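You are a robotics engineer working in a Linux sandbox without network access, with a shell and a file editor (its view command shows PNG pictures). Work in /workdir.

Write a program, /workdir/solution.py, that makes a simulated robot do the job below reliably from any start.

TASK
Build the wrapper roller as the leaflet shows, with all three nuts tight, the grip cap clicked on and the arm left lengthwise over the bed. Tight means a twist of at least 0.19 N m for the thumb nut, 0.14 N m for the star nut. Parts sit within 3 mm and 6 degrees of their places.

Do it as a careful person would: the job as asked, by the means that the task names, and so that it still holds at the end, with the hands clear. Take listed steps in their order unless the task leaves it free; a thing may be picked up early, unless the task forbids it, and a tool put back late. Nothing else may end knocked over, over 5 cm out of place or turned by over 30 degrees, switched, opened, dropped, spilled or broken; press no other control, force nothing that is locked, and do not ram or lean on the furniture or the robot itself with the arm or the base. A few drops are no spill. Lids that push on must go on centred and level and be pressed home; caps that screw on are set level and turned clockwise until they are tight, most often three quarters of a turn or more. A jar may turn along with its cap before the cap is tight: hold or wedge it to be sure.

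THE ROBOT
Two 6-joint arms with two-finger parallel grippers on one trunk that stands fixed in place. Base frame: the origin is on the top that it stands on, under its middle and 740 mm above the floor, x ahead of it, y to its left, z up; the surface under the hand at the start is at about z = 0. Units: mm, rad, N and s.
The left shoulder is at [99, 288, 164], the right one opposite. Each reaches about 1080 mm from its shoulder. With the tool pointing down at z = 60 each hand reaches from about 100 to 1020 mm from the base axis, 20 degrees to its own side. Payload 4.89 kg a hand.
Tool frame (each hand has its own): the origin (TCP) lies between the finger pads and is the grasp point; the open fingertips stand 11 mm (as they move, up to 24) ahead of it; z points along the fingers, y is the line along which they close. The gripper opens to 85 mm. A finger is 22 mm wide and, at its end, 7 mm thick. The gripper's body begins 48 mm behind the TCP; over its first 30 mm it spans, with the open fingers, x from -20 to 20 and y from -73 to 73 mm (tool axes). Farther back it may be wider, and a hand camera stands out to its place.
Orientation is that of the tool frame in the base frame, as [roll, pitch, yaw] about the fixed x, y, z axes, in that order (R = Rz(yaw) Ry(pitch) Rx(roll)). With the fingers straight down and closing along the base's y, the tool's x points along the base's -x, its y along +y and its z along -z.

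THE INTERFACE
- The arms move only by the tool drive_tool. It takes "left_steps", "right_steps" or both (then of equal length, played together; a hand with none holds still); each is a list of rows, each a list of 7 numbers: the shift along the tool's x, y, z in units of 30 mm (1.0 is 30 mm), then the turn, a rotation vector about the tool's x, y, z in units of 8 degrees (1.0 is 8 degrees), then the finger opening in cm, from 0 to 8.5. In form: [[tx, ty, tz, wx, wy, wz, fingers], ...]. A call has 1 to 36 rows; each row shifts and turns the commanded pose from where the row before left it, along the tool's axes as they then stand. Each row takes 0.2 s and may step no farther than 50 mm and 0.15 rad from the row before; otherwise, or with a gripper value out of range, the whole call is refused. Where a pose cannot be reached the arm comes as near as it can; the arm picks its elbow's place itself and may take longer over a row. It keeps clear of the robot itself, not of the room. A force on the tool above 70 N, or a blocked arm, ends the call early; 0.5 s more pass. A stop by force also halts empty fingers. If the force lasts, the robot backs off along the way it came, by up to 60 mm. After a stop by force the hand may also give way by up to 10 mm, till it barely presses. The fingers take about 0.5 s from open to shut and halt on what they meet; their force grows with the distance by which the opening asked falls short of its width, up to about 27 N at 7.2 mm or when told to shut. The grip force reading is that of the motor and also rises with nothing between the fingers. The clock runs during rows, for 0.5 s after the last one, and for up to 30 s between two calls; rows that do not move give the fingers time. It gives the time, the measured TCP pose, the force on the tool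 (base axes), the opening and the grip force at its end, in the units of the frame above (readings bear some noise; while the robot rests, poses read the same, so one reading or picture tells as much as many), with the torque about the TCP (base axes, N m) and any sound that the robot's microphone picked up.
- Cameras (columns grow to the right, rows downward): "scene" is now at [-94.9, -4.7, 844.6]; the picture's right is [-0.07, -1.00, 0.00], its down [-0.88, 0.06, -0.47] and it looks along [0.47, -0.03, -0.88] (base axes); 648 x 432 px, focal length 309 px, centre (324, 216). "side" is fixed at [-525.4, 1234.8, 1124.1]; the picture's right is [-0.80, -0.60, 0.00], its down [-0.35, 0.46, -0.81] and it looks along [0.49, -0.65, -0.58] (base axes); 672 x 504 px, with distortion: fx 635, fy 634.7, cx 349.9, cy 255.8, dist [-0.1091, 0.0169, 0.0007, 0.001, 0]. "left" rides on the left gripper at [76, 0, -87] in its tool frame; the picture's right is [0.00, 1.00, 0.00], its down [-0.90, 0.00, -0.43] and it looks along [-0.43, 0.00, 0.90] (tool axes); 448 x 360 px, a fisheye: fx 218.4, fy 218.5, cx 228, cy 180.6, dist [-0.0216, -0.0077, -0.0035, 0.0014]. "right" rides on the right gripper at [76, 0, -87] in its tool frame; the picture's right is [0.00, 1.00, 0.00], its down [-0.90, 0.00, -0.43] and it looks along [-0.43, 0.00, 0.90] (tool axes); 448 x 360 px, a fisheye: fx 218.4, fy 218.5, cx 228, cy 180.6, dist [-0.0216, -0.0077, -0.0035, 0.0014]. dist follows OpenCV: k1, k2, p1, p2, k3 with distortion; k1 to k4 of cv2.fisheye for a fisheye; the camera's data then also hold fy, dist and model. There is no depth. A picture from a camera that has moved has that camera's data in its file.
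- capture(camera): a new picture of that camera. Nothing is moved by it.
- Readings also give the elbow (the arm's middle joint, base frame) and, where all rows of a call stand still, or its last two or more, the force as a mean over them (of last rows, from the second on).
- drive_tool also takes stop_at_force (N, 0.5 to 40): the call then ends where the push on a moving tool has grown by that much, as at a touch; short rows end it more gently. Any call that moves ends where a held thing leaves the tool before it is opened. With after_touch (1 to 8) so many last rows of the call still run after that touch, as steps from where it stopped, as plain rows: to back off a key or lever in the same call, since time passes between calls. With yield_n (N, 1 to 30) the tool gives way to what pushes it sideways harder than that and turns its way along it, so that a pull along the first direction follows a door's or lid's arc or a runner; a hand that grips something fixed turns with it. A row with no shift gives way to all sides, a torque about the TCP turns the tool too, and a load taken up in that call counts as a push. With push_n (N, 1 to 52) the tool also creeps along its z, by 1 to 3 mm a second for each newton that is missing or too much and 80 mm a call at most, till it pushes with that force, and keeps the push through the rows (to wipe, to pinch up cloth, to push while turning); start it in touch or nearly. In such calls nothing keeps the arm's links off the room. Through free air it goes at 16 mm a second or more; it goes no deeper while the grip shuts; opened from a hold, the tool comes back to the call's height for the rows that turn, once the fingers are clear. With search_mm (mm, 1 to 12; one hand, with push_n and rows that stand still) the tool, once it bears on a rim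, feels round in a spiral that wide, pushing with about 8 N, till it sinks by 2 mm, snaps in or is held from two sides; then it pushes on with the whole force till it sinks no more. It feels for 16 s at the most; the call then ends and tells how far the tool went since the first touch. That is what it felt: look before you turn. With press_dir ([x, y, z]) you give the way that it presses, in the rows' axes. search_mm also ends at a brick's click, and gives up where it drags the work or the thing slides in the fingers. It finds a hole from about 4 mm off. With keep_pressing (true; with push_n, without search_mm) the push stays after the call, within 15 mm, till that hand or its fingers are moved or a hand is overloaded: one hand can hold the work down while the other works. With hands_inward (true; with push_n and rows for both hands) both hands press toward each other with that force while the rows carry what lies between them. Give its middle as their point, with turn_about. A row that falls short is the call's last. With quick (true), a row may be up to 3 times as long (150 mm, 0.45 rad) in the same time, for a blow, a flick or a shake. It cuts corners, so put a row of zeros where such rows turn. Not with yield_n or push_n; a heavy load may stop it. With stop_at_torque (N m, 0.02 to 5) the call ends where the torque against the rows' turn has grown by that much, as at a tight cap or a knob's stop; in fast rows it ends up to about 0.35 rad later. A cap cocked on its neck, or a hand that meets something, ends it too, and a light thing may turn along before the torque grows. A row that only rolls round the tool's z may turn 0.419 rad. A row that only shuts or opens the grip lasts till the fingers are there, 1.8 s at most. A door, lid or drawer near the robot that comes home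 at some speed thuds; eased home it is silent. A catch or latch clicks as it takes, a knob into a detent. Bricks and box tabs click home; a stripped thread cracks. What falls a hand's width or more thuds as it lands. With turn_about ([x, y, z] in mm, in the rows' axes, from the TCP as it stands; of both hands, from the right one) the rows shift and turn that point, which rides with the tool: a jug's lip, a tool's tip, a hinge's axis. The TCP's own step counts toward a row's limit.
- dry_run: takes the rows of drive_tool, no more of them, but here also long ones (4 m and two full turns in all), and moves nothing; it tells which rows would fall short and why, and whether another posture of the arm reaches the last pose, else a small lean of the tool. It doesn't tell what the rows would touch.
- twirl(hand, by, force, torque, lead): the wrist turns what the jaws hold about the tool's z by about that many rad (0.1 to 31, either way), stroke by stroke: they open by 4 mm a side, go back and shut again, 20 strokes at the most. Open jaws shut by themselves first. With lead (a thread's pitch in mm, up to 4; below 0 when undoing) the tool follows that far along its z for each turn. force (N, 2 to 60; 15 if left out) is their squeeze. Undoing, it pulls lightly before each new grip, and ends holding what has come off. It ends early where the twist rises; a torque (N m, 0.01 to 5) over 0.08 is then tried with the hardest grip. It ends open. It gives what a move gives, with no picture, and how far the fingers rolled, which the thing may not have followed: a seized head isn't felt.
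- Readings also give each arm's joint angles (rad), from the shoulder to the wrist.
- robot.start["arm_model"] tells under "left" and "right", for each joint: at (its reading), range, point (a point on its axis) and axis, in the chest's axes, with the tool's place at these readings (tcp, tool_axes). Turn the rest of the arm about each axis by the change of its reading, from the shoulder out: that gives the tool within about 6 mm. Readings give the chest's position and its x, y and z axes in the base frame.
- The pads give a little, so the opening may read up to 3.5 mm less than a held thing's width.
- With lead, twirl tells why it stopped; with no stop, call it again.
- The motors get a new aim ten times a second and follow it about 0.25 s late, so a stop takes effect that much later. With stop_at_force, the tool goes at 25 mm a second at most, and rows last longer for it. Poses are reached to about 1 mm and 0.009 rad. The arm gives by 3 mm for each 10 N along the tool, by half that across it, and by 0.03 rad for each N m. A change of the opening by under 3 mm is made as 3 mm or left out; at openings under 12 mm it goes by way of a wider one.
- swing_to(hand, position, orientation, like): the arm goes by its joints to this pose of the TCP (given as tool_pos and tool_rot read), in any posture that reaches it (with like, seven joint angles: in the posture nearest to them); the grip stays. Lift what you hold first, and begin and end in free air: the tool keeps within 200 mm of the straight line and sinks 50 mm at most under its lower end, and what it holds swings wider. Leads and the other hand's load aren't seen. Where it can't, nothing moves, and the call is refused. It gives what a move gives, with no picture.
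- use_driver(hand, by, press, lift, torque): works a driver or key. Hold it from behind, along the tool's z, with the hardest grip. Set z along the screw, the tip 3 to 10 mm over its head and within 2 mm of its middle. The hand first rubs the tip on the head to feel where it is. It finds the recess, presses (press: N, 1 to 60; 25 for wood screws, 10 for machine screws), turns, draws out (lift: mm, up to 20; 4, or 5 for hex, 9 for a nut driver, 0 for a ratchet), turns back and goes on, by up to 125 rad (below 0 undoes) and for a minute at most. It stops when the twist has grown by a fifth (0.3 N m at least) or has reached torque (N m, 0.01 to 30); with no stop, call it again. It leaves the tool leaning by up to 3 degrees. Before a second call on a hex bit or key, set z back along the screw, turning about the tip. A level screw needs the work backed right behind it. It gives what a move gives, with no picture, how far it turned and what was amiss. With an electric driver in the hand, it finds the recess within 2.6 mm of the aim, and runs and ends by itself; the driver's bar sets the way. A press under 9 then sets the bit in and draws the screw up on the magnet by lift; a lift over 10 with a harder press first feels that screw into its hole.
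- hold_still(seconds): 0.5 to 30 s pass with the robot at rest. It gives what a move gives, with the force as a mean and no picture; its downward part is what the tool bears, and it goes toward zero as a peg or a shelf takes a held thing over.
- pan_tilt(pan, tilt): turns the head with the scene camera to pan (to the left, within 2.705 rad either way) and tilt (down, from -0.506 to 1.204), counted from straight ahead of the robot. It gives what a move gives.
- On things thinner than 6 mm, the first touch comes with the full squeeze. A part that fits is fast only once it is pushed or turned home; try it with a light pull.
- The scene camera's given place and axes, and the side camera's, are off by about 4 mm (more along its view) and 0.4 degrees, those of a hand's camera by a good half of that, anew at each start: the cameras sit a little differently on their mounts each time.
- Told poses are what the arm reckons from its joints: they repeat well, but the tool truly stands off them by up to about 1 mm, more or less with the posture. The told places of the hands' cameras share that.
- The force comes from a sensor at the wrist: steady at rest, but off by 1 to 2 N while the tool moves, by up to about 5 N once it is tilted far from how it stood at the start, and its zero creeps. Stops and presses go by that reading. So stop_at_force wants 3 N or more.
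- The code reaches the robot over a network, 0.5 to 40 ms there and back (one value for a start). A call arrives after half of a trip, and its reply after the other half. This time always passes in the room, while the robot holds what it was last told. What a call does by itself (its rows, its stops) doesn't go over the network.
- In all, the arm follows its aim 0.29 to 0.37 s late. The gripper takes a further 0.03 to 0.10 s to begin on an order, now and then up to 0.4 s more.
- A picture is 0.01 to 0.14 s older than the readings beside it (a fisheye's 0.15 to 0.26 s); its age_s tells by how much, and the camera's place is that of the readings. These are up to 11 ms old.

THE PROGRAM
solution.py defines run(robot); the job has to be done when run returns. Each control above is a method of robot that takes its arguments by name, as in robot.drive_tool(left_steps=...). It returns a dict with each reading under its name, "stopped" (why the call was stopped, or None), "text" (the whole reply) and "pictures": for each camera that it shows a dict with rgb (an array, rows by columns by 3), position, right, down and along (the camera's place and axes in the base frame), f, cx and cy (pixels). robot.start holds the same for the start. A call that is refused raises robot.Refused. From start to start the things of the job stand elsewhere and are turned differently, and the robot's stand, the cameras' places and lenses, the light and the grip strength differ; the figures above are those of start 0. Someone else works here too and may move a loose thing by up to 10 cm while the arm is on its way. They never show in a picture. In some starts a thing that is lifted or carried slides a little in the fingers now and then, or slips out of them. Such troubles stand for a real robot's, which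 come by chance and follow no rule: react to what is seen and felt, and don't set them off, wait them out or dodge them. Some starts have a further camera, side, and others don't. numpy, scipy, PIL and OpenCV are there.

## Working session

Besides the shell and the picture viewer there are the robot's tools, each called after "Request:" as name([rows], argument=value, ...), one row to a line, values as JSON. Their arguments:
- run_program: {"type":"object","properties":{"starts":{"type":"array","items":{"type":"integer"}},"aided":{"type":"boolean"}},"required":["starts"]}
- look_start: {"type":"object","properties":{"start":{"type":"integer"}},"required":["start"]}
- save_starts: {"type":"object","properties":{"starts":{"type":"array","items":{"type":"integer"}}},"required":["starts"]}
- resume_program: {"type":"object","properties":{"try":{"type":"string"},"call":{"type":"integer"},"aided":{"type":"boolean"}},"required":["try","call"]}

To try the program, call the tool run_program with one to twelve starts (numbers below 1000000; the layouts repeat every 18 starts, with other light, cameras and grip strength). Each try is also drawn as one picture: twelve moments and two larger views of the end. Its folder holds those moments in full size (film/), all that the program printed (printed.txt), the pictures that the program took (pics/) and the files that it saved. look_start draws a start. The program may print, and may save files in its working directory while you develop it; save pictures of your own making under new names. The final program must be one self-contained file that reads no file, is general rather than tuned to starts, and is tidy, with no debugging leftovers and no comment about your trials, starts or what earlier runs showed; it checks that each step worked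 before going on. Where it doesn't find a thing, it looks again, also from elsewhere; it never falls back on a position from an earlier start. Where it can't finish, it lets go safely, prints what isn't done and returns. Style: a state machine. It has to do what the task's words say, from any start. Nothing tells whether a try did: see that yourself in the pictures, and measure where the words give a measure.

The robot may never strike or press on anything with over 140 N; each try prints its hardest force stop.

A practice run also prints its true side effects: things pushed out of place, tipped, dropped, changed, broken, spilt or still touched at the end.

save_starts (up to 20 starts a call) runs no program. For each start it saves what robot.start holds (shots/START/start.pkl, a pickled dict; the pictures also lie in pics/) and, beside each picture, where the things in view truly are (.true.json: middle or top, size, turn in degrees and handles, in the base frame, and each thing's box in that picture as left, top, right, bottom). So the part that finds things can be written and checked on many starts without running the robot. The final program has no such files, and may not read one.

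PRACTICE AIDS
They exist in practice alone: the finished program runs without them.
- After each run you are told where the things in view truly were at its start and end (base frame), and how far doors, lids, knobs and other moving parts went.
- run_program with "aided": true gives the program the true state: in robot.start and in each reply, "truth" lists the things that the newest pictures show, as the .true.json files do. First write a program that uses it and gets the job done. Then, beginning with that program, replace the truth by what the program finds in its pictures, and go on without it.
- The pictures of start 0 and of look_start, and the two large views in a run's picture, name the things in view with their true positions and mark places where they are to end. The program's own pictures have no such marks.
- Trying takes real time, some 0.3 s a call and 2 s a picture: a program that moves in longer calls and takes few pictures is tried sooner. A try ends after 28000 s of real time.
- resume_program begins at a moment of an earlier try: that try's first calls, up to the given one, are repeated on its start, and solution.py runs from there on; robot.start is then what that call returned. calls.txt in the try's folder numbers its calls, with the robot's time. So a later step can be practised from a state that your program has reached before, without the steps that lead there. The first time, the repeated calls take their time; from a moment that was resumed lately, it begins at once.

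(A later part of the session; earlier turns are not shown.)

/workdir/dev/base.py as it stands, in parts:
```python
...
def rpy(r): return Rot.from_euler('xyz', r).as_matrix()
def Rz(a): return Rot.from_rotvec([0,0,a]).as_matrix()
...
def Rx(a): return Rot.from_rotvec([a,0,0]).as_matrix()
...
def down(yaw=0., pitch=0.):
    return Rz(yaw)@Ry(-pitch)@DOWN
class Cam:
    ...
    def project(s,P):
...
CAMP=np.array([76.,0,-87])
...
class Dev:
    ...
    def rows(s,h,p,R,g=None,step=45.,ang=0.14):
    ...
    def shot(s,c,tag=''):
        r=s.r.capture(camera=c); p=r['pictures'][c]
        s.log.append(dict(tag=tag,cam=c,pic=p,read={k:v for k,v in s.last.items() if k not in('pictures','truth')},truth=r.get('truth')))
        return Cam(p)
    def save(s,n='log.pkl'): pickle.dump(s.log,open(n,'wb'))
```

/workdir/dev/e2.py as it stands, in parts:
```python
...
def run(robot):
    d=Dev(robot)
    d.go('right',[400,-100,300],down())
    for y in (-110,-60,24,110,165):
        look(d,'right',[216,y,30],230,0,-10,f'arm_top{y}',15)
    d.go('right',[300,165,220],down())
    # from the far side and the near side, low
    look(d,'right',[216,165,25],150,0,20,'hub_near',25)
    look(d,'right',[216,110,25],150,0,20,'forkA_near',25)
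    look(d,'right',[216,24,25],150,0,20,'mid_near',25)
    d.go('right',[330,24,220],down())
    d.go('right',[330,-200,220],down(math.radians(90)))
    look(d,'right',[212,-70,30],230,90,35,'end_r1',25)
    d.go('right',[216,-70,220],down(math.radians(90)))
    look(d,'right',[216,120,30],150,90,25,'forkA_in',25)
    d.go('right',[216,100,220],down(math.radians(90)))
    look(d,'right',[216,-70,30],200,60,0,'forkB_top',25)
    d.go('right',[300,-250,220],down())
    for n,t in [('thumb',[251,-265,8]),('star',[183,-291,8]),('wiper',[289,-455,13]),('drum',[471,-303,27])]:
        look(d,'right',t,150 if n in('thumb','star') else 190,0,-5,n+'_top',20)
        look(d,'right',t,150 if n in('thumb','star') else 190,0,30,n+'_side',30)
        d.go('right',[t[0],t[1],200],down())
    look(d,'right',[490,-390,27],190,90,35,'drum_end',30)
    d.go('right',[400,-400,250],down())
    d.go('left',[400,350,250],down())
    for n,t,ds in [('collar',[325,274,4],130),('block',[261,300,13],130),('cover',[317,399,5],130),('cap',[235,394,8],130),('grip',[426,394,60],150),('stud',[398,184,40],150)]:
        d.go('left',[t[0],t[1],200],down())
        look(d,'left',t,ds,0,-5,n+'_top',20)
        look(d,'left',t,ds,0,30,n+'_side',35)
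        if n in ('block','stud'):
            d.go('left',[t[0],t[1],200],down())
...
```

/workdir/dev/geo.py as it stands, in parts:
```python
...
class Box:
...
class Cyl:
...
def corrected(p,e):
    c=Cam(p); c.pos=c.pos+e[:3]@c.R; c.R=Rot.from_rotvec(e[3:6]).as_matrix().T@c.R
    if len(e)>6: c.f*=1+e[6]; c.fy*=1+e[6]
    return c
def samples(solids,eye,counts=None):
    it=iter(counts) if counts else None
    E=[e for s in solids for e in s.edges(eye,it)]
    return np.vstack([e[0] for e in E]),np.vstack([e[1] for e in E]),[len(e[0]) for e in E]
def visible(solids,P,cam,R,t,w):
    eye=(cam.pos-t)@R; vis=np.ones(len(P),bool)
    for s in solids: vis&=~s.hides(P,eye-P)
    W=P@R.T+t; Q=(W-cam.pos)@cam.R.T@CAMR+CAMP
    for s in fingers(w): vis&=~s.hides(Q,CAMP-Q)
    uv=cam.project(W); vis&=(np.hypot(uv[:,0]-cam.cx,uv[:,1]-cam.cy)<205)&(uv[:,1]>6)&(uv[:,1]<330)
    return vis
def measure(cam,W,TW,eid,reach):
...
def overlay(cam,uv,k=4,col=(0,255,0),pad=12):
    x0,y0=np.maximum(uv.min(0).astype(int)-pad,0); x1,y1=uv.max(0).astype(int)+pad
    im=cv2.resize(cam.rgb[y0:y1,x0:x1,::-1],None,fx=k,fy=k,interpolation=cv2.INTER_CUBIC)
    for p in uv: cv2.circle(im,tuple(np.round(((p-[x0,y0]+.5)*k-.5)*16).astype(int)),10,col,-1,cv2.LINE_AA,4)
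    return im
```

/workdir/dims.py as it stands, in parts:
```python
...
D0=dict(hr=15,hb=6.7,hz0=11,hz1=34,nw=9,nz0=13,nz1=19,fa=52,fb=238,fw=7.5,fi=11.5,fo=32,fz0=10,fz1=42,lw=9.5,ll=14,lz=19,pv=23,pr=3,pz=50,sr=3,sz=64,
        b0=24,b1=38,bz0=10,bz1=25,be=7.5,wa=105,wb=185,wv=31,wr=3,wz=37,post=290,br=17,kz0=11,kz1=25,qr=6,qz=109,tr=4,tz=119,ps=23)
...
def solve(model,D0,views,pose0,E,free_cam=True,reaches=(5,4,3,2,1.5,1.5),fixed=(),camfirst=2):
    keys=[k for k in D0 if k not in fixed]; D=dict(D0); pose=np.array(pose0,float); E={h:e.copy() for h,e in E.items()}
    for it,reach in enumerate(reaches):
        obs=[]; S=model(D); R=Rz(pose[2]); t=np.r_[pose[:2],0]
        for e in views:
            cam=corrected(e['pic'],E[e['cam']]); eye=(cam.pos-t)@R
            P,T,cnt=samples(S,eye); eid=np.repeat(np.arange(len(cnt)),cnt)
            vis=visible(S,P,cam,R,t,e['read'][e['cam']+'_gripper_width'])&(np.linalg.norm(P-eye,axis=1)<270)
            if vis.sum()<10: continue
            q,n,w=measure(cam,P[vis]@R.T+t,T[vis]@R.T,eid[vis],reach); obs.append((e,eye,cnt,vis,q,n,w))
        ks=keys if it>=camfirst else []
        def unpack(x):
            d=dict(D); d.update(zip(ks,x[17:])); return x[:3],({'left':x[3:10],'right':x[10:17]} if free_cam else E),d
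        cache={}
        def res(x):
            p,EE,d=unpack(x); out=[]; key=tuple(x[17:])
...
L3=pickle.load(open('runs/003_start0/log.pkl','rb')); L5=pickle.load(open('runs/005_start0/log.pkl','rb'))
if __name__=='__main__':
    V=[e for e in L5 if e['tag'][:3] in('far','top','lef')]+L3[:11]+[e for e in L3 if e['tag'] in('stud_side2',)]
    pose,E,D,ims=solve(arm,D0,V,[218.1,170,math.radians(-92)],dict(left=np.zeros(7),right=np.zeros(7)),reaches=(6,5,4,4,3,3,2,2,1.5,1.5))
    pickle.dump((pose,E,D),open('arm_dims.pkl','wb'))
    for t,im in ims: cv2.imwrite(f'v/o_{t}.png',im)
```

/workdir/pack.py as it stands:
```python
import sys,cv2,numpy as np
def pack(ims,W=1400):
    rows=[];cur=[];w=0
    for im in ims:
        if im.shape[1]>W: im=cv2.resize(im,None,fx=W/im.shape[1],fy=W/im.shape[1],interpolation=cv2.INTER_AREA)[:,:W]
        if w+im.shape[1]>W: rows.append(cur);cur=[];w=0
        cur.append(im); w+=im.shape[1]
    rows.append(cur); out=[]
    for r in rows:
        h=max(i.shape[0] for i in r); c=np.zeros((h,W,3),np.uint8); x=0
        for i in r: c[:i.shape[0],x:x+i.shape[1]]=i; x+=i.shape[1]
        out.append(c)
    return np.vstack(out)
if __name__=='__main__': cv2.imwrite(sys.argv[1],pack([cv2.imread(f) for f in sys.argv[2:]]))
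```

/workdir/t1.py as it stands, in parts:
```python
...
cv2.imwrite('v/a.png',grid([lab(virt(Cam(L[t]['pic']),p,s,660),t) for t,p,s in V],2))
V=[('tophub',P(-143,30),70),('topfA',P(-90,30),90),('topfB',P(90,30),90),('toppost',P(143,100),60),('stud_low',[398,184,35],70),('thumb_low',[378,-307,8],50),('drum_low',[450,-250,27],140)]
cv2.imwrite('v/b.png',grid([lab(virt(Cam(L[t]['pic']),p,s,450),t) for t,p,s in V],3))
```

View /workdir/v/a.png

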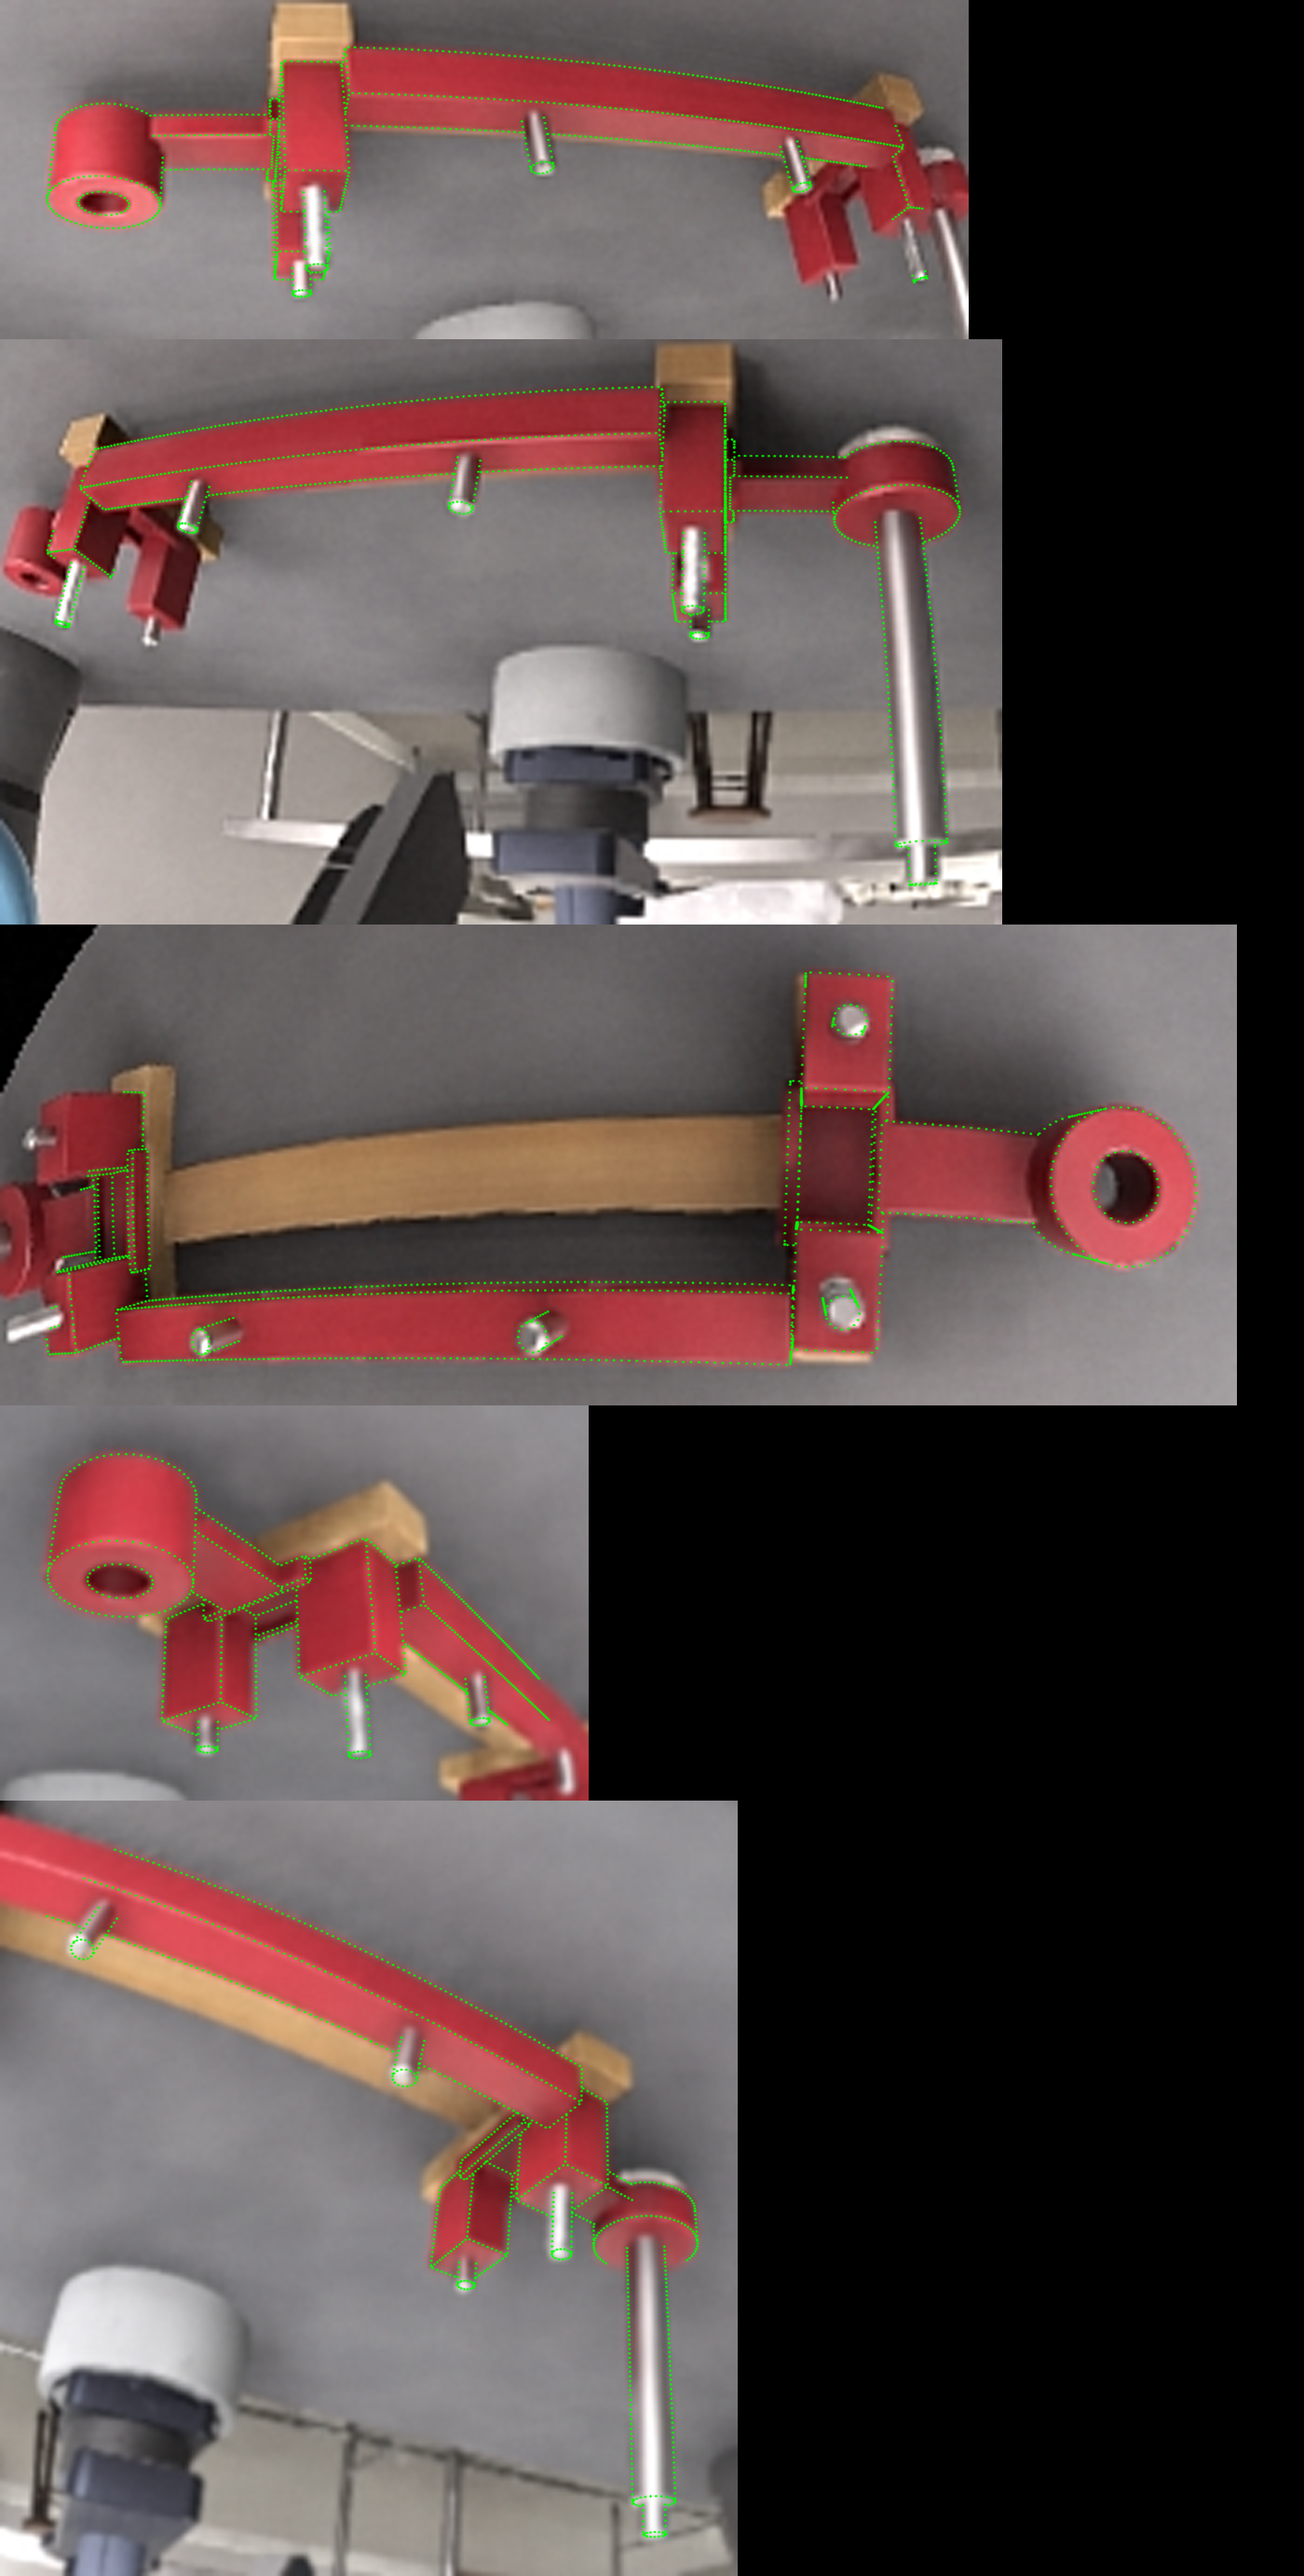

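```bash
cd /workdir; cat > dims2.py <<'E'
from dims import *
from pack import pack
def solve2(model,D0,views,pose0,E,reaches=(5,4,3,2,1.5,1.5,1.2),fixed=(),R0=np.eye(3),z0=0,maxd=270,sig=(0.6,0.002)):
    keys=[k for k in D0 if k not in fixed]; D=dict(D0); pose=np.array(pose0,float); EV=np.zeros((len(views),6))
    for it,reach in enumerate(reaches):
        obs=[]; S=model(D); R=Rz(pose[2])@R0; t=np.r_[pose[:2],z0]
        for e,ev in zip(views,EV):
            cam=corrected(e['pic'],E[e['cam']][:6]+ev); eye=(cam.pos-t)@R
            P,T,cnt=samples(S,eye); eid=np.repeat(np.arange(len(cnt)),cnt)
            vis=visible(S,P,cam,R,t,e['read'][e['cam']+'_gripper_width'])&(np.linalg.norm(P-eye,axis=1)<maxd)
            q,n,w=measure(cam,P[vis]@R.T+t,T[vis]@R.T,eid[vis],reach); obs.append((e,eye,cnt,vis,q,n,w))
        ks=keys if it>=1 else []; nv=6*len(views)
        cache={}
        def res(x):
            d=dict(D); d.update(zip(ks,x[3+nv:])); out=[]; key=tuple(x[3+nv:]); p=x[:3]
            if key not in cache:
                S=model(d); cache[key]=[samples(S,eye,cnt)[0][vis] for e,eye,cnt,vis,q,n,w in obs]
            for (e,eye,cnt,vis,q,n,w),P,ev in zip(obs,cache[key],x[3:3+nv].reshape(-1,6)):
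                out.append(w*((corrected(e['pic'],E[e['cam']][:6]+ev).project(P@(Rz(p[2])@R0).T+[p[0],p[1],z0])-q)*n).sum(1))
            return np.concatenate(out),np.r_[x[3:3+nv]/np.tile([sig[0]]*3+[sig[1]]*3,len(views)),(x[3+nv:]-np.array([D0[k] for k in ks]))/2]
        x=np.r_[pose,EV.ravel(),[D[k] for k in ks]]
        h=np.r_[.01,.01,1e-4,np.tile([.01]*3+[1e-4]*3,len(views)),[.01]*len(ks)]
        r,pr=res(x); r0=np.r_[r,pr]; J=np.array([(np.concatenate(res(x+h[i]*np.eye(len(x))[i]))-r0)/h[i] for i in range(len(x))]).T
        dx=np.zeros(len(x))
        for _ in range(15):
            rr=r0+J@dx; W=np.r_[1/(1+(rr[:len(r)]/(0.2*reach+.1))**2),np.ones(len(pr))]
            dx=-np.linalg.solve(J.T@(J*W[:,None])+1e-3*np.eye(len(x)),J.T@(W*r0))
        x=x+dx; pose=x[:3]; EV=x[3:3+nv].reshape(-1,6); D.update(zip(ks,x[3+nv:]))
    print(len(r),'med',np.median(np.abs(r[r!=0])).round(3),pose.round(3))
    print({k:round(float(v),1) for k,v in D.items()})
    ims=[]
    for (e,eye,cnt,vis,q,n,w),ev in zip(obs,EV):
        cam=corrected(e['pic'],E[e['cam']][:6]+ev); P=samples(model(D),eye,cnt)[0][vis]
        ims.append(overlay(cam,cam.project(P@(Rz(pose[2])@R0).T+[pose[0],pose[1],z0])))
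    return pose,EV,D,ims
if __name__=='__main__':
    V=[e for e in L5 if e['tag'][:3] in('far','top','lef')]
    pose,E,D=pickle.load(open('arm_dims.pkl','rb'))
    pose,E,D,ims=solve(arm,D,V,pose,E,reaches=(2,1.5,1.5),camfirst=0)
    E['left']=np.array([0.59,-0.31,0,*np.radians([-0.32,0.173,0.253]),0])
    p2,EV,D2,ims=solve2(arm,D,V,pose,E,reaches=(2,1.5,1.2,1.2))
    for e,ev in zip(V,EV): print(e['tag'],ev[:3].round(2),np.degrees(ev[3:]).round(2))
    G={e['tag']:e for e in L3+L5}; out=[]
    def run(model,D0,tags,pose0,**k):
        print(tags[0]); out.extend(solve2(model,D0,[G[t] for t in tags],pose0,E,**k)[3])
    rad=math.radians
    run(lambda d:[Cyl(0,0,d['r'],0,8,d['b'])],dict(r=16,b=6.6),['collar_top','collar_side'],[325,274,0])
    run(lambda d:[Box(-d['a'],d['a'],-d['b'],d['b'],0,10),Cyl(0,d['s'],d['r'],0,10,hole=True),Cyl(0,-d['s'],d['r'],0,10,hole=True)],dict(a=8,b=32,s=22,r=3.3),['cover_top','cover_side'],[317,399,rad(28)])
    run(lambda d:[Box(-d['a'],d['a'],-d['b'],d['b'],0,26),Cyl(d['s'],0,d['r'],0,26,hole=True),Cyl(-d['s'],0,d['r'],0,26,hole=True)],dict(a=65,b=7,s=40,r=3.5),['wiper_top','wiper_side'],[289,-455,rad(-11)])
    run(lambda d:[Box(-d['a'],d['a'],d['s'],d['b'],0,d['h']),Box(-d['a'],d['a'],-d['s'],-d['b'],0,d['h']),Box(-d['a'],d['a'],-d['b']+1,d['b']-1,0,d['f'])],dict(a=7,b=11,s=5.5,h=26.5,f=6),['block_top','block_side','hub_near','forkA_in','forkA_near'],[261,300,rad(-173)])
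    run(lambda d:[Cyl(0,0,d['r'],0,75,d['b'])],dict(r=16,b=6.6),['grip_top','grip_side'],[426,394,0])
    run(lambda d:[Cyl(0,0,d['r'],0,d['h'])],dict(r=12,h=11),['cap_top','cap_side','hub_near','forkA_in'],[235,394,0])
    run(lambda d:[Cyl(0,0,d['r'],d['z'],15,d['b'])],dict(r=13.5,b=3,z=5),['thumb_low','drum_top','drum_end'],[378,-307,0])
    run(lambda d:[Cyl(0,0,d['r'],d['z'],15,d['b'])],dict(r=13.5,b=3,z=5),['thumb_top','thumb_side'],[251,-265,0])
    run(lambda d:[Cyl(0,0,d['b'],0,17,hole=True)],dict(b=4),['star_top','star_side'],[183,-291,0])
    run(lambda d:[Box(-190,190,-75,75,0,d['h']),Cyl(d['s'],0,d['r'],4,d['z']),Cyl(d['s'],0,d['r2'],44,d['t'])],dict(h=6,s=-155,r=6,z=48,r2=4,t=61),['stud_low','stud_top','stud_side','stud_side2'],[408,29,rad(-86)])
    run(lambda d:[Cyl(0,0,d['r'],-d['l'],d['l']),Cyl(0,0,d['a'],-d['m'],d['m'])],dict(r=19.5,l=80,a=4.5,m=99.5),['drum_top','drum_side','drum_end','drum_low'],[471,-303,rad(15)],R0=Rx(np.pi/2),z0=27.3,maxd=400)
    cv2.imwrite('v/a.png',pack(out[:-8])); cv2.imwrite('v/b.png',pack([cv2.resize(i,None,fx=.6,fy=.6,interpolation=cv2.INTER_AREA) for i in out[-8:]]))
E
time python3 dims2.py
```

```text
0 13873 med 0.292 [216.129 170.667  -1.599]
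1 13835 med 0.241 [216.136 170.632  -1.599]
2 13985 med 0.237 [216.131 170.636  -1.599]
left [ 0.15 -0.51  1.15] [-0.201  0.323  0.37 ] -0.0023
right [-2.37  1.87  1.06] [ 0.002  0.147 -0.168] 0.0006
{'hr': 14.8, 'hb': 6.6, 'hz0': 11.7, 'hz1': 32.8, 'nw': 8.9, 'nz0': 11.8, 'nz1': 17.6, 'fa': 52.2, 'fb': 238.2, 'fw': 7.1, 'fi': 11.7, 'fo': 31.6, 'fz0': 12.0, 'fz1': 41.1, 'lw': 10.3, 'll': 16.0, 'lz': 17.9, 'pv': 21.8, 'pr': 2.5, 'pz': 49.3, 'sr': 2.2, 'sz': 60.6, 'b0': 24.4, 'b1': 37.9, 'bz0': 11.9, 'bz1': 25.0, 'be': 7.6, 'wa': 105.2, 'wb': 185.3, 'wv': 30.9, 'wr': 2.8, 'wz': 38.3, 'post': 290.3, 'br': 16.8, 'kz0': 11.7, 'kz1': 24.4, 'qr': 6.0, 'qz': 109.0, 'tr': 2.8, 'tz': 118.9, 'ps': 22.3}
13869 med 0.207 [216.238 170.692  -1.599]
{'hr': 14.8, 'hb': 6.6, 'hz0': 12.0, 'hz1': 33.1, 'nw': 8.9, 'nz0': 12.0, 'nz1': 18.1, 'fa': 52.2, 'fb': 238.3, 'fw': 7.0, 'fi': 11.7, 'fo': 31.7, 'fz0': 12.1, 'fz1': 41.3, 'lw': 10.3, 'll': 16.0, 'lz': 18.0, 'pv': 21.8, 'pr': 2.6, 'pz': 49.4, 'sr': 2.3, 'sz': 60.7, 'b0': 24.4, 'b1': 37.9, 'bz0': 12.0, 'bz1': 25.1, 'be': 7.5, 'wa': 105.1, 'wb': 185.3, 'wv': 31.0, 'wr': 2.9, 'wz': 38.4, 'post': 290.3, 'br': 16.9, 'kz0': 11.8, 'kz1': 24.4, 'qr': 6.0, 'qz': 109.4, 'tr': 2.9, 'tz': 119.1, 'ps': 22.4}
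farA [-0.16  0.15 -0.18] [-0.06  0.02 -0.11]
farM [0.11 0.1  0.12] [-0.02 -0.03  0.  ]
farB [-0.09  0.21 -0.17] [ 0.05 -0.    0.07]
tophub [-0.02 -0.07  0.17] [-0.05  0.03 -0.06]
topfA [ 0.09 -0.1  -0.24] [-0.03  0.03 -0.05]
topp1 [ 0.03  0.18 -0.09] [-0.02  0.05  0.05]
topp2 [ 0.16 -0.14  0.23] [-0.08  0.01  0.02]
topfB [-0.33 -0.1  -0.18] [-0.08  0.04  0.04]
toppost [-0.   -0.09  0.23] [ 0.02 -0.04  0.03]
leftA3 [ 0.18 -0.12  0.15] [0.05 0.03 0.  ]
leftB [-0.08 -0.42  0.19] [0.09 0.01 0.02]
leftB2 [ 0.18 -0.03 -0.11] [0.06 0.01 0.04]
collar_top
218 med 0.238 [326.552 273.514  32.956]
{'r': 15.5, 'b': 6.5}
cover_top
328 med 0.115 [317.444 397.903   0.486]
{'a': 7.5, 'b': 32.0, 's': 22.0, 'r': 3.4}
wiper_top
560 med 0.111 [ 2.88294e+02 -4.54526e+02 -1.95000e-01]
{'a': 64.4, 'b': 7.0, 's': 39.7, 'r': 3.6}
block_topTraceback (most recent call last):
  File "/workdir/dims2.py", line 50, in <module>
    run(lambda d:[Box(-d['a'],d['a'],d['s'],d['b'],0,d['h']),Box(-d['a'],d['a'],-d['s'],-d['b'],0,d['h']),Box(-d['a'],d['a'],-d['b']+1,d['b']-1,0,d['f'])],dict(a=7,b=11,s=5.5,h=26.5,f=6),['block_top','block_side','hub_near','forkA_in','forkA_near'],[261,300,rad(-173)])
    ~~~^^^^^^^^^^^^^^^^^^^^^^^^^^^^^^^^^^^^^^^^^^^^^^^^^^^^^^^^^^^^^^^^^^^^^^^^^^^^^^^^^^^^^^^^^^^^^^^^^^^^^^^^^^^^^^^^^^^^^^^^^^^^^^^^^^^^^^^^^^^^^^^^^^^^^^^^^^^^^^^^^^^^^^^^^^^^^^^^^^^^^^^^^^^^^^^^^^^^^^^^^^^^^^^^^^^^^^^^^^^^^^^^^^^^^^^^^^^^^^^^^^^^^^^^^^^^^^^^^^^^^^
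  File "/workdir/dims2.py", line 45, in run
    print(tags[0]); out.extend(solve2(model,D0,[G[t] for t in tags],pose0,E,**k)[3])
                               ~~~~~~^^^^^^^^^^^^^^^^^^^^^^^^^^^^^^^^^^^^^^^^^^^
  File "/workdir/dims2.py", line 11, in solve2
    q,n,w=measure(cam,P[vis]@R.T+t,T[vis]@R.T,eid[vis],reach); obs.append((e,eye,cnt,vis,q,n,w))
          ~~~~~~~^^^^^^^^^^^^^^^^^^^^^^^^^^^^^^^^^^^^^^^^^^^^
  File "/workdir/dev/geo.py", line 69, in measure
    I=cv2.remap(cam.rgb.astype(np.float32),q[...,0],q[...,1],cv2.INTER_CUBIC)
cv2.error: OpenCV(4.12.0) /io/opencv/modules/imgproc/src/imgwarp.cpp:1703: error: (-215:Assertion failed) !_map1.empty() in function 'remap'


real	0m11.835s
user	0m12.652s
sys	0m0.364s
```

View /workdir/v/a.png

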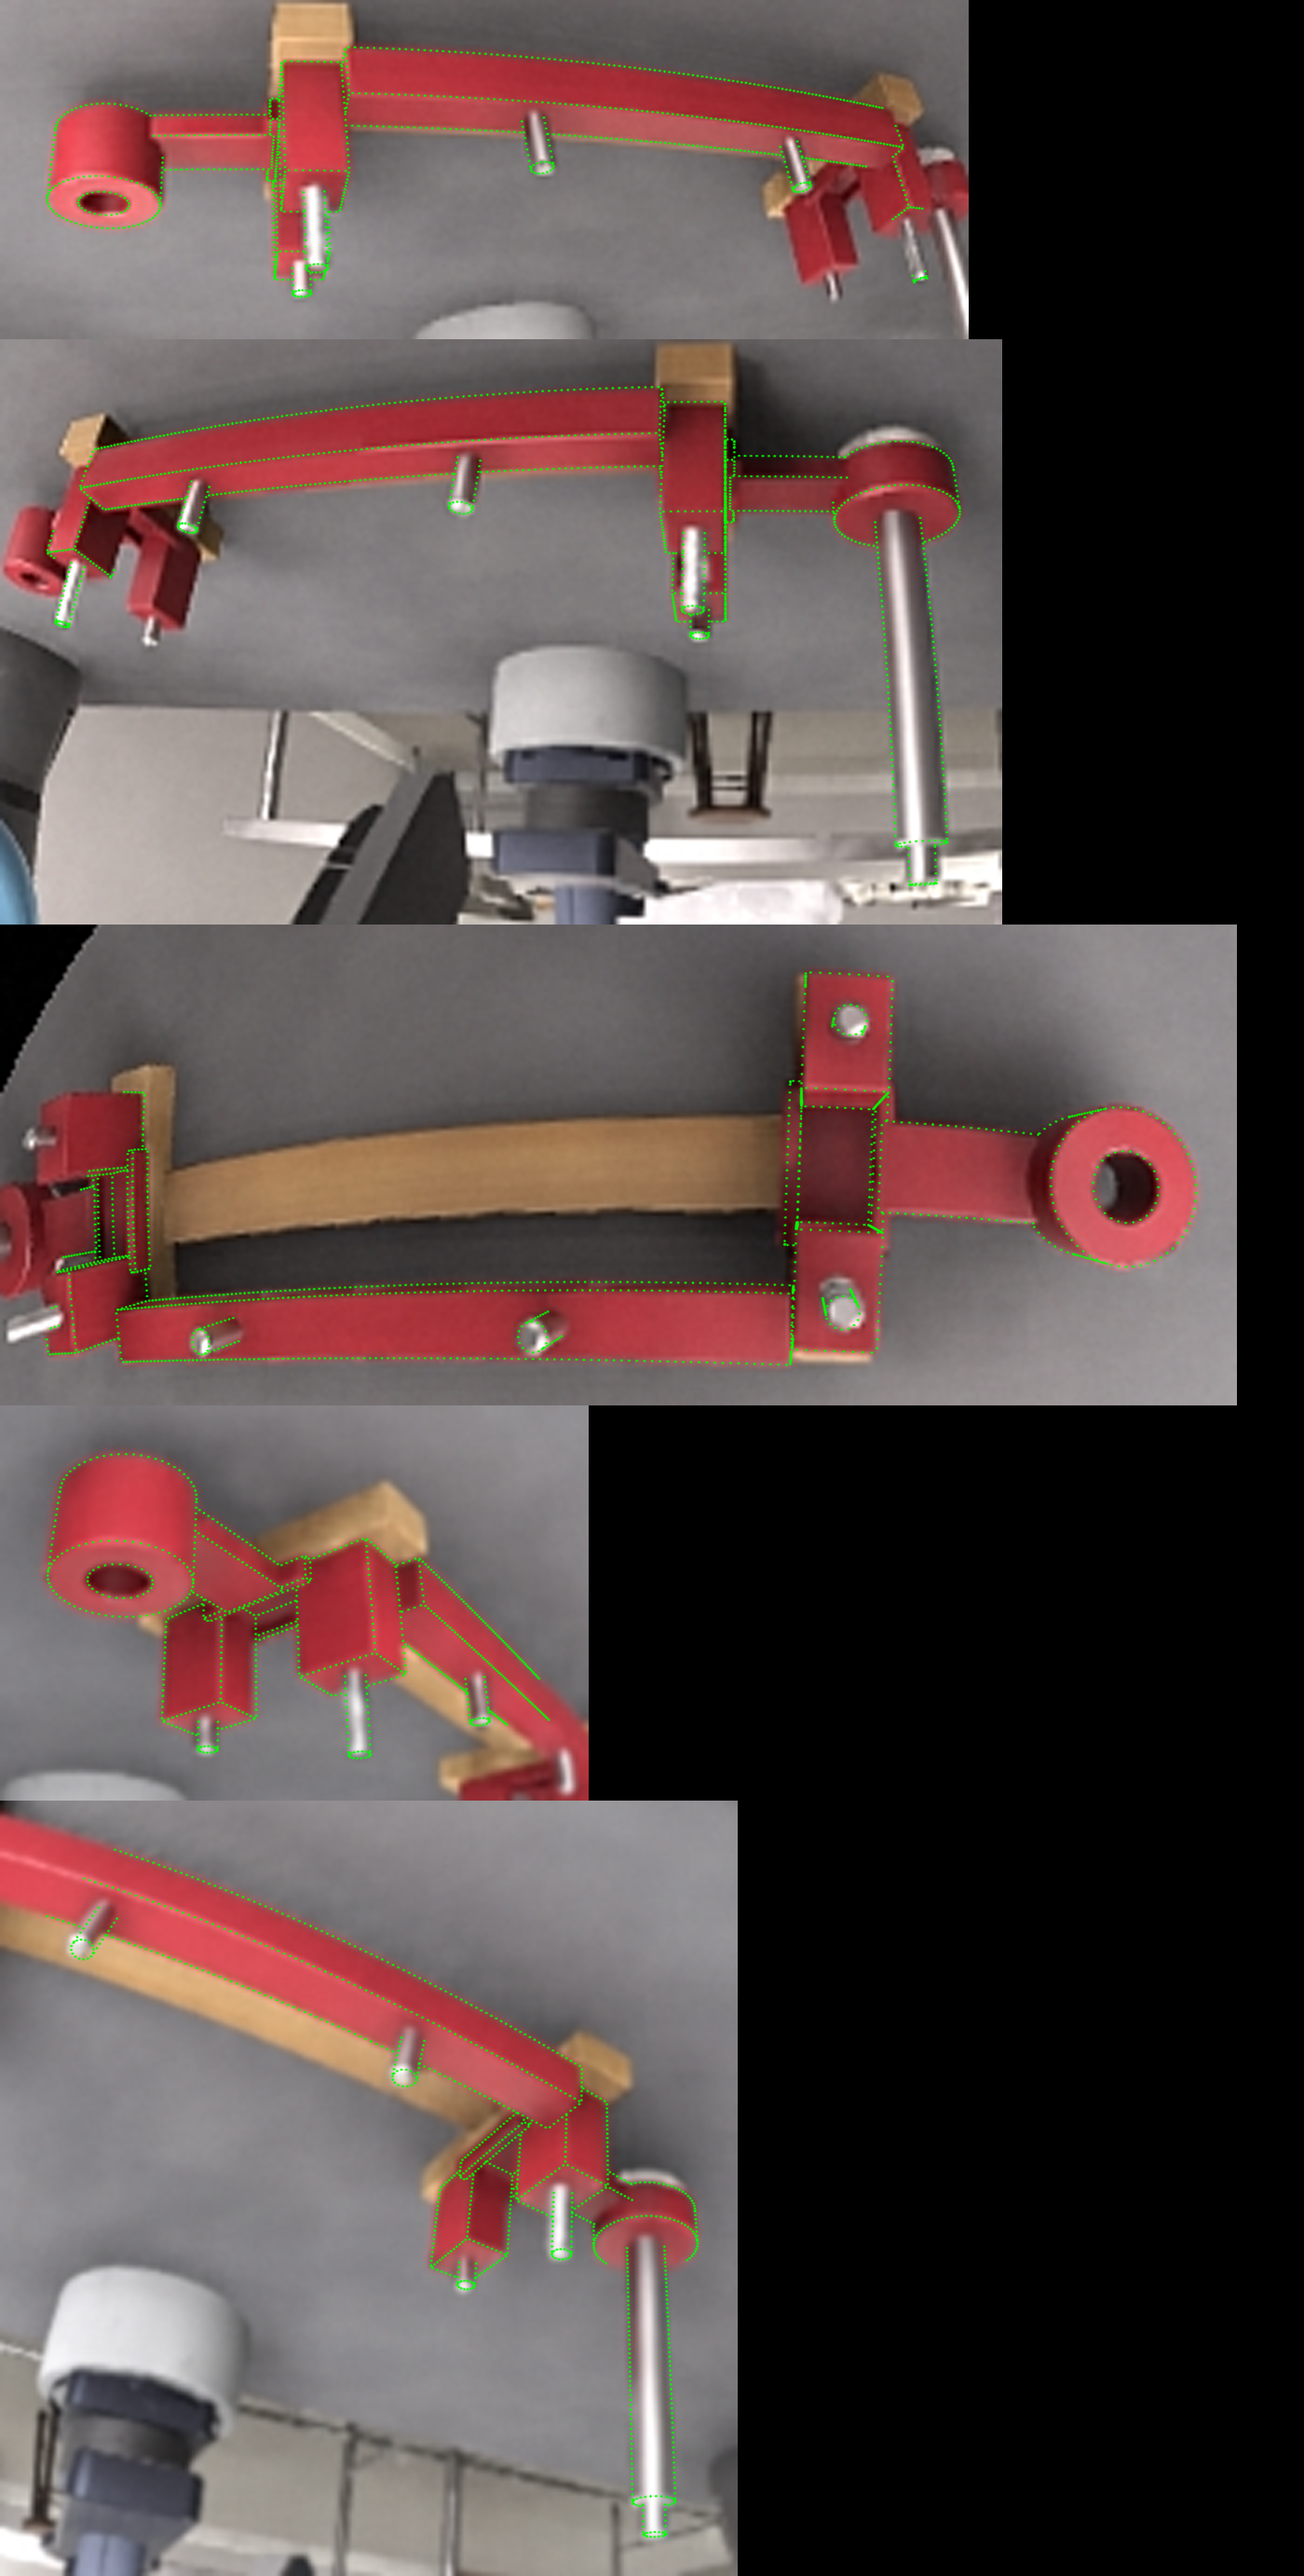

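```bash
cd /workdir; sed -i "s/,'hub_near','forkA_in','forkA_near'\]/,'hub_near','forkA_in']/; s/\['cap_top','cap_side','hub_near','forkA_in'\]/['cap_top','cap_side','hub_near']/; s/maxd=270/maxd=420/" dims2.py; python3 dims2.py | tail -n +19 | tail -27; python3 - <<'E'
import cv2
im=cv2.imread('/workdir/v/a.png'); print(im.shape)
E
```

```text
wiper_top
560 med 0.111 [ 2.88294e+02 -4.54526e+02 -1.95000e-01]
{'a': 64.4, 'b': 7.0, 's': 39.7, 'r': 3.6}
block_top
669 med 0.152 [261.132 299.601  -3.018]
{'a': 7.0, 'b': 10.9, 's': 7.4, 'h': 26.5, 'f': 4.6}
grip_top
312 med 0.228 [427.226 393.554  -3.47 ]
{'r': 15.6, 'b': 6.5}
cap_top
162 med 0.115 [236.035 393.869   0.611]
{'r': 11.9, 'h': 11.6}
thumb_low
302 med 0.227 [ 377.638 -306.851   67.775]
{'r': 12.9, 'b': 3.1, 'z': 6.2}
thumb_top
164 med 0.208 [ 250.511 -264.157   -6.422]
{'r': 12.4, 'b': 3.1, 'z': 7.2}
star_top
34 med 0.042 [ 182.114 -290.276    0.381]
{'b': 4.1}
stud_low
2217 med 0.122 [409.086  27.868  -1.496]
{'h': 8.8, 's': -155.0, 'r': 5.8, 'z': 49.0, 'r2': 3.8, 't': 61.4}
drum_top
1398 med 0.244 [ 4.70008e+02 -3.01892e+02  2.63000e-01]
{'r': 18.8, 'l': 79.4, 'a': 4.5, 'm': 98.9}
(1948, 1400, 3)
```

```bash
cd /workdir; python3 - <<'E'
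import sys; sys.path.insert(0,'dev')
from base import *
L=pickle.load(open('runs/005_start0/log.pkl','rb'))
for h in('left','right'):
    O=[];A=[]
    for e in L:
        if e['cam']!=h: continue
        R=rpy(e['read'][h+'_tool_rot']); c=Cam(e['pic'])
        O.append((c.pos-e['read'][h+'_tool_pos'])@R); A.append(c.R@R)
    print(h,np.mean(O,0).round(2),np.std(O,0).round(2)); print(np.mean(A,0).round(4))
for i in range(0,18,3):
    s=pickle.load(open(f'shots/{i}/start.pkl','rb'))
    for h in('left','right'):
        R=rpy(s[h+'_tool_rot']); c=Cam(s['pictures'][h]); print(i,h,((c.pos-s[h+'_tool_pos'])@R).round(1),(c.R@R)[2].round(4),c.f,c.cx,c.cy,c.dist)
E
cat > dev/e5.py <<'E'
def run(robot):
    d=Dev(robot)
    cmd={h:d.pose(h) for h in('left','right')}
    def both(T):
        n=max(int(math.ceil(max(np.linalg.norm(T[h][0]-cmd[h][0])/45,np.linalg.norm(Rot.from_matrix(cmd[h][1].T@T[h][1]).as_rotvec())/.14))) for h in T)
        k={}
        for h,(p,R) in T.items():
            p0,R0=cmd[h]; rv=Rot.from_matrix(R0.T@R).as_rotvec(); Rc=R0; rows=[]
            for i in range(n):
                rows.append([float(x) for x in list(Rc.T@(p-p0)/n/30)+list(rv/n/math.radians(8))+[8.5]]); Rc=Rc@Rot.from_rotvec(rv/n).as_matrix()
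            k[h+'_steps']=rows+[[0,0,0,0,0,0,8.5]]*2
        d.last=robot.drive_tool(**k)
        for h in T:
            err=np.linalg.norm(d.pose(h)[0]-T[h][0])
            cmd[h]=T[h] if err<2 else d.pose(h)
            if err>2: print('short',h,T[h][0].round(),d.pose(h)[0],d.last['stopped'])
    R=down(0,math.radians(-15))
    both({h:(np.r_[cmd[h][0][:2],340],cmd[h][1]) for h in cmd})
    for x,k in ((450,0),(450,1),(450,2),(220,2),(220,1),(260,0)):
        both({'left':(np.array([x,540-230*k,400.])-R@CAMP,R),'right':(np.array([x,-120-230*k,400.])-R@CAMP,R)})
        for h in cmd: d.shot(h,f'{h}{x}_{k}')
    d.save()
E
cat dev/base.py dev/e5.py > solution.py
```

```text
left [ 7.627e+01  4.000e-02 -8.698e+01] [0.16 0.24 0.18]
[[-5.000e-04  1.000e+00  1.000e-04]
 [-9.026e-01 -4.000e-04 -4.304e-01]
 [-4.304e-01 -3.000e-04  9.026e-01]]
right [ 7.604e+01  8.000e-02 -8.656e+01] [0.46 0.53 0.32]
[[-2.000e-04  1.000e+00  2.000e-04]
 [-9.026e-01 -1.000e-04 -4.304e-01]
 [-4.304e-01 -3.000e-04  9.026e-01]]
0 left [ 75.6   0.6 -86.7] [-4.305e-01 -4.000e-04  9.026e-01] 218.4 228.0 180.6 [-0.0216 -0.0077 -0.0035  0.0014]
0 right [ 76.1   0.6 -86.5] [-4.305e-01  4.000e-04  9.027e-01] 218.4 228.0 180.6 [-0.0216 -0.0077 -0.0035  0.0014]
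3 left [ 75.4  -0.2 -86.5] [-0.43   -0.001   0.9028] 218.4 228.0 180.6 [-0.0216 -0.0077 -0.0035  0.0014]
3 right [ 75.6  -0.2 -85.9] [-4.298e-01 -4.000e-04  9.030e-01] 218.4 228.0 180.6 [-0.0216 -0.0077 -0.0035  0.0014]
6 left [ 75.5   0.  -86.1] [-0.4306  0.0019  0.9026] 218.4 228.0 180.6 [-0.0216 -0.0077 -0.0035  0.0014]
6 right [ 75.7   0.9 -86.3] [-4.316e-01  9.000e-04  9.021e-01] 218.4 228.0 180.6 [-0.0216 -0.0077 -0.0035  0.0014]
9 left [ 76.1   0.3 -86.2] [-4.318e-01 -1.000e-04  9.020e-01] 218.4 228.0 180.6 [-0.0216 -0.0077 -0.0035  0.0014]
9 right [ 76.7  -0.3 -86.4] [-4.319e-01  4.000e-04  9.020e-01] 218.4 228.0 180.6 [-0.0216 -0.0077 -0.0035  0.0014]
12 left [ 76.2  -0.3 -86.2] [-0.4307 -0.001   0.9025] 218.4 228.0 180.6 [-0.0216 -0.0077 -0.0035  0.0014]
12 right [ 75.5  -0.7 -86.8] [-4.313e-01  2.000e-04  9.022e-01] 218.4 228.0 180.6 [-0.0216 -0.0077 -0.0035  0.0014]
15 left [ 75.1  -0.4 -86.2] [-4.309e-01  1.000e-04  9.024e-01] 218.4 228.0 180.6 [-0.0216 -0.0077 -0.0035  0.0014]
15 right [ 74.8   0.7 -86. ] [-0.4311 -0.001   0.9023] 218.4 228.0 180.6 [-0.0216 -0.0077 -0.0035  0.0014]
```

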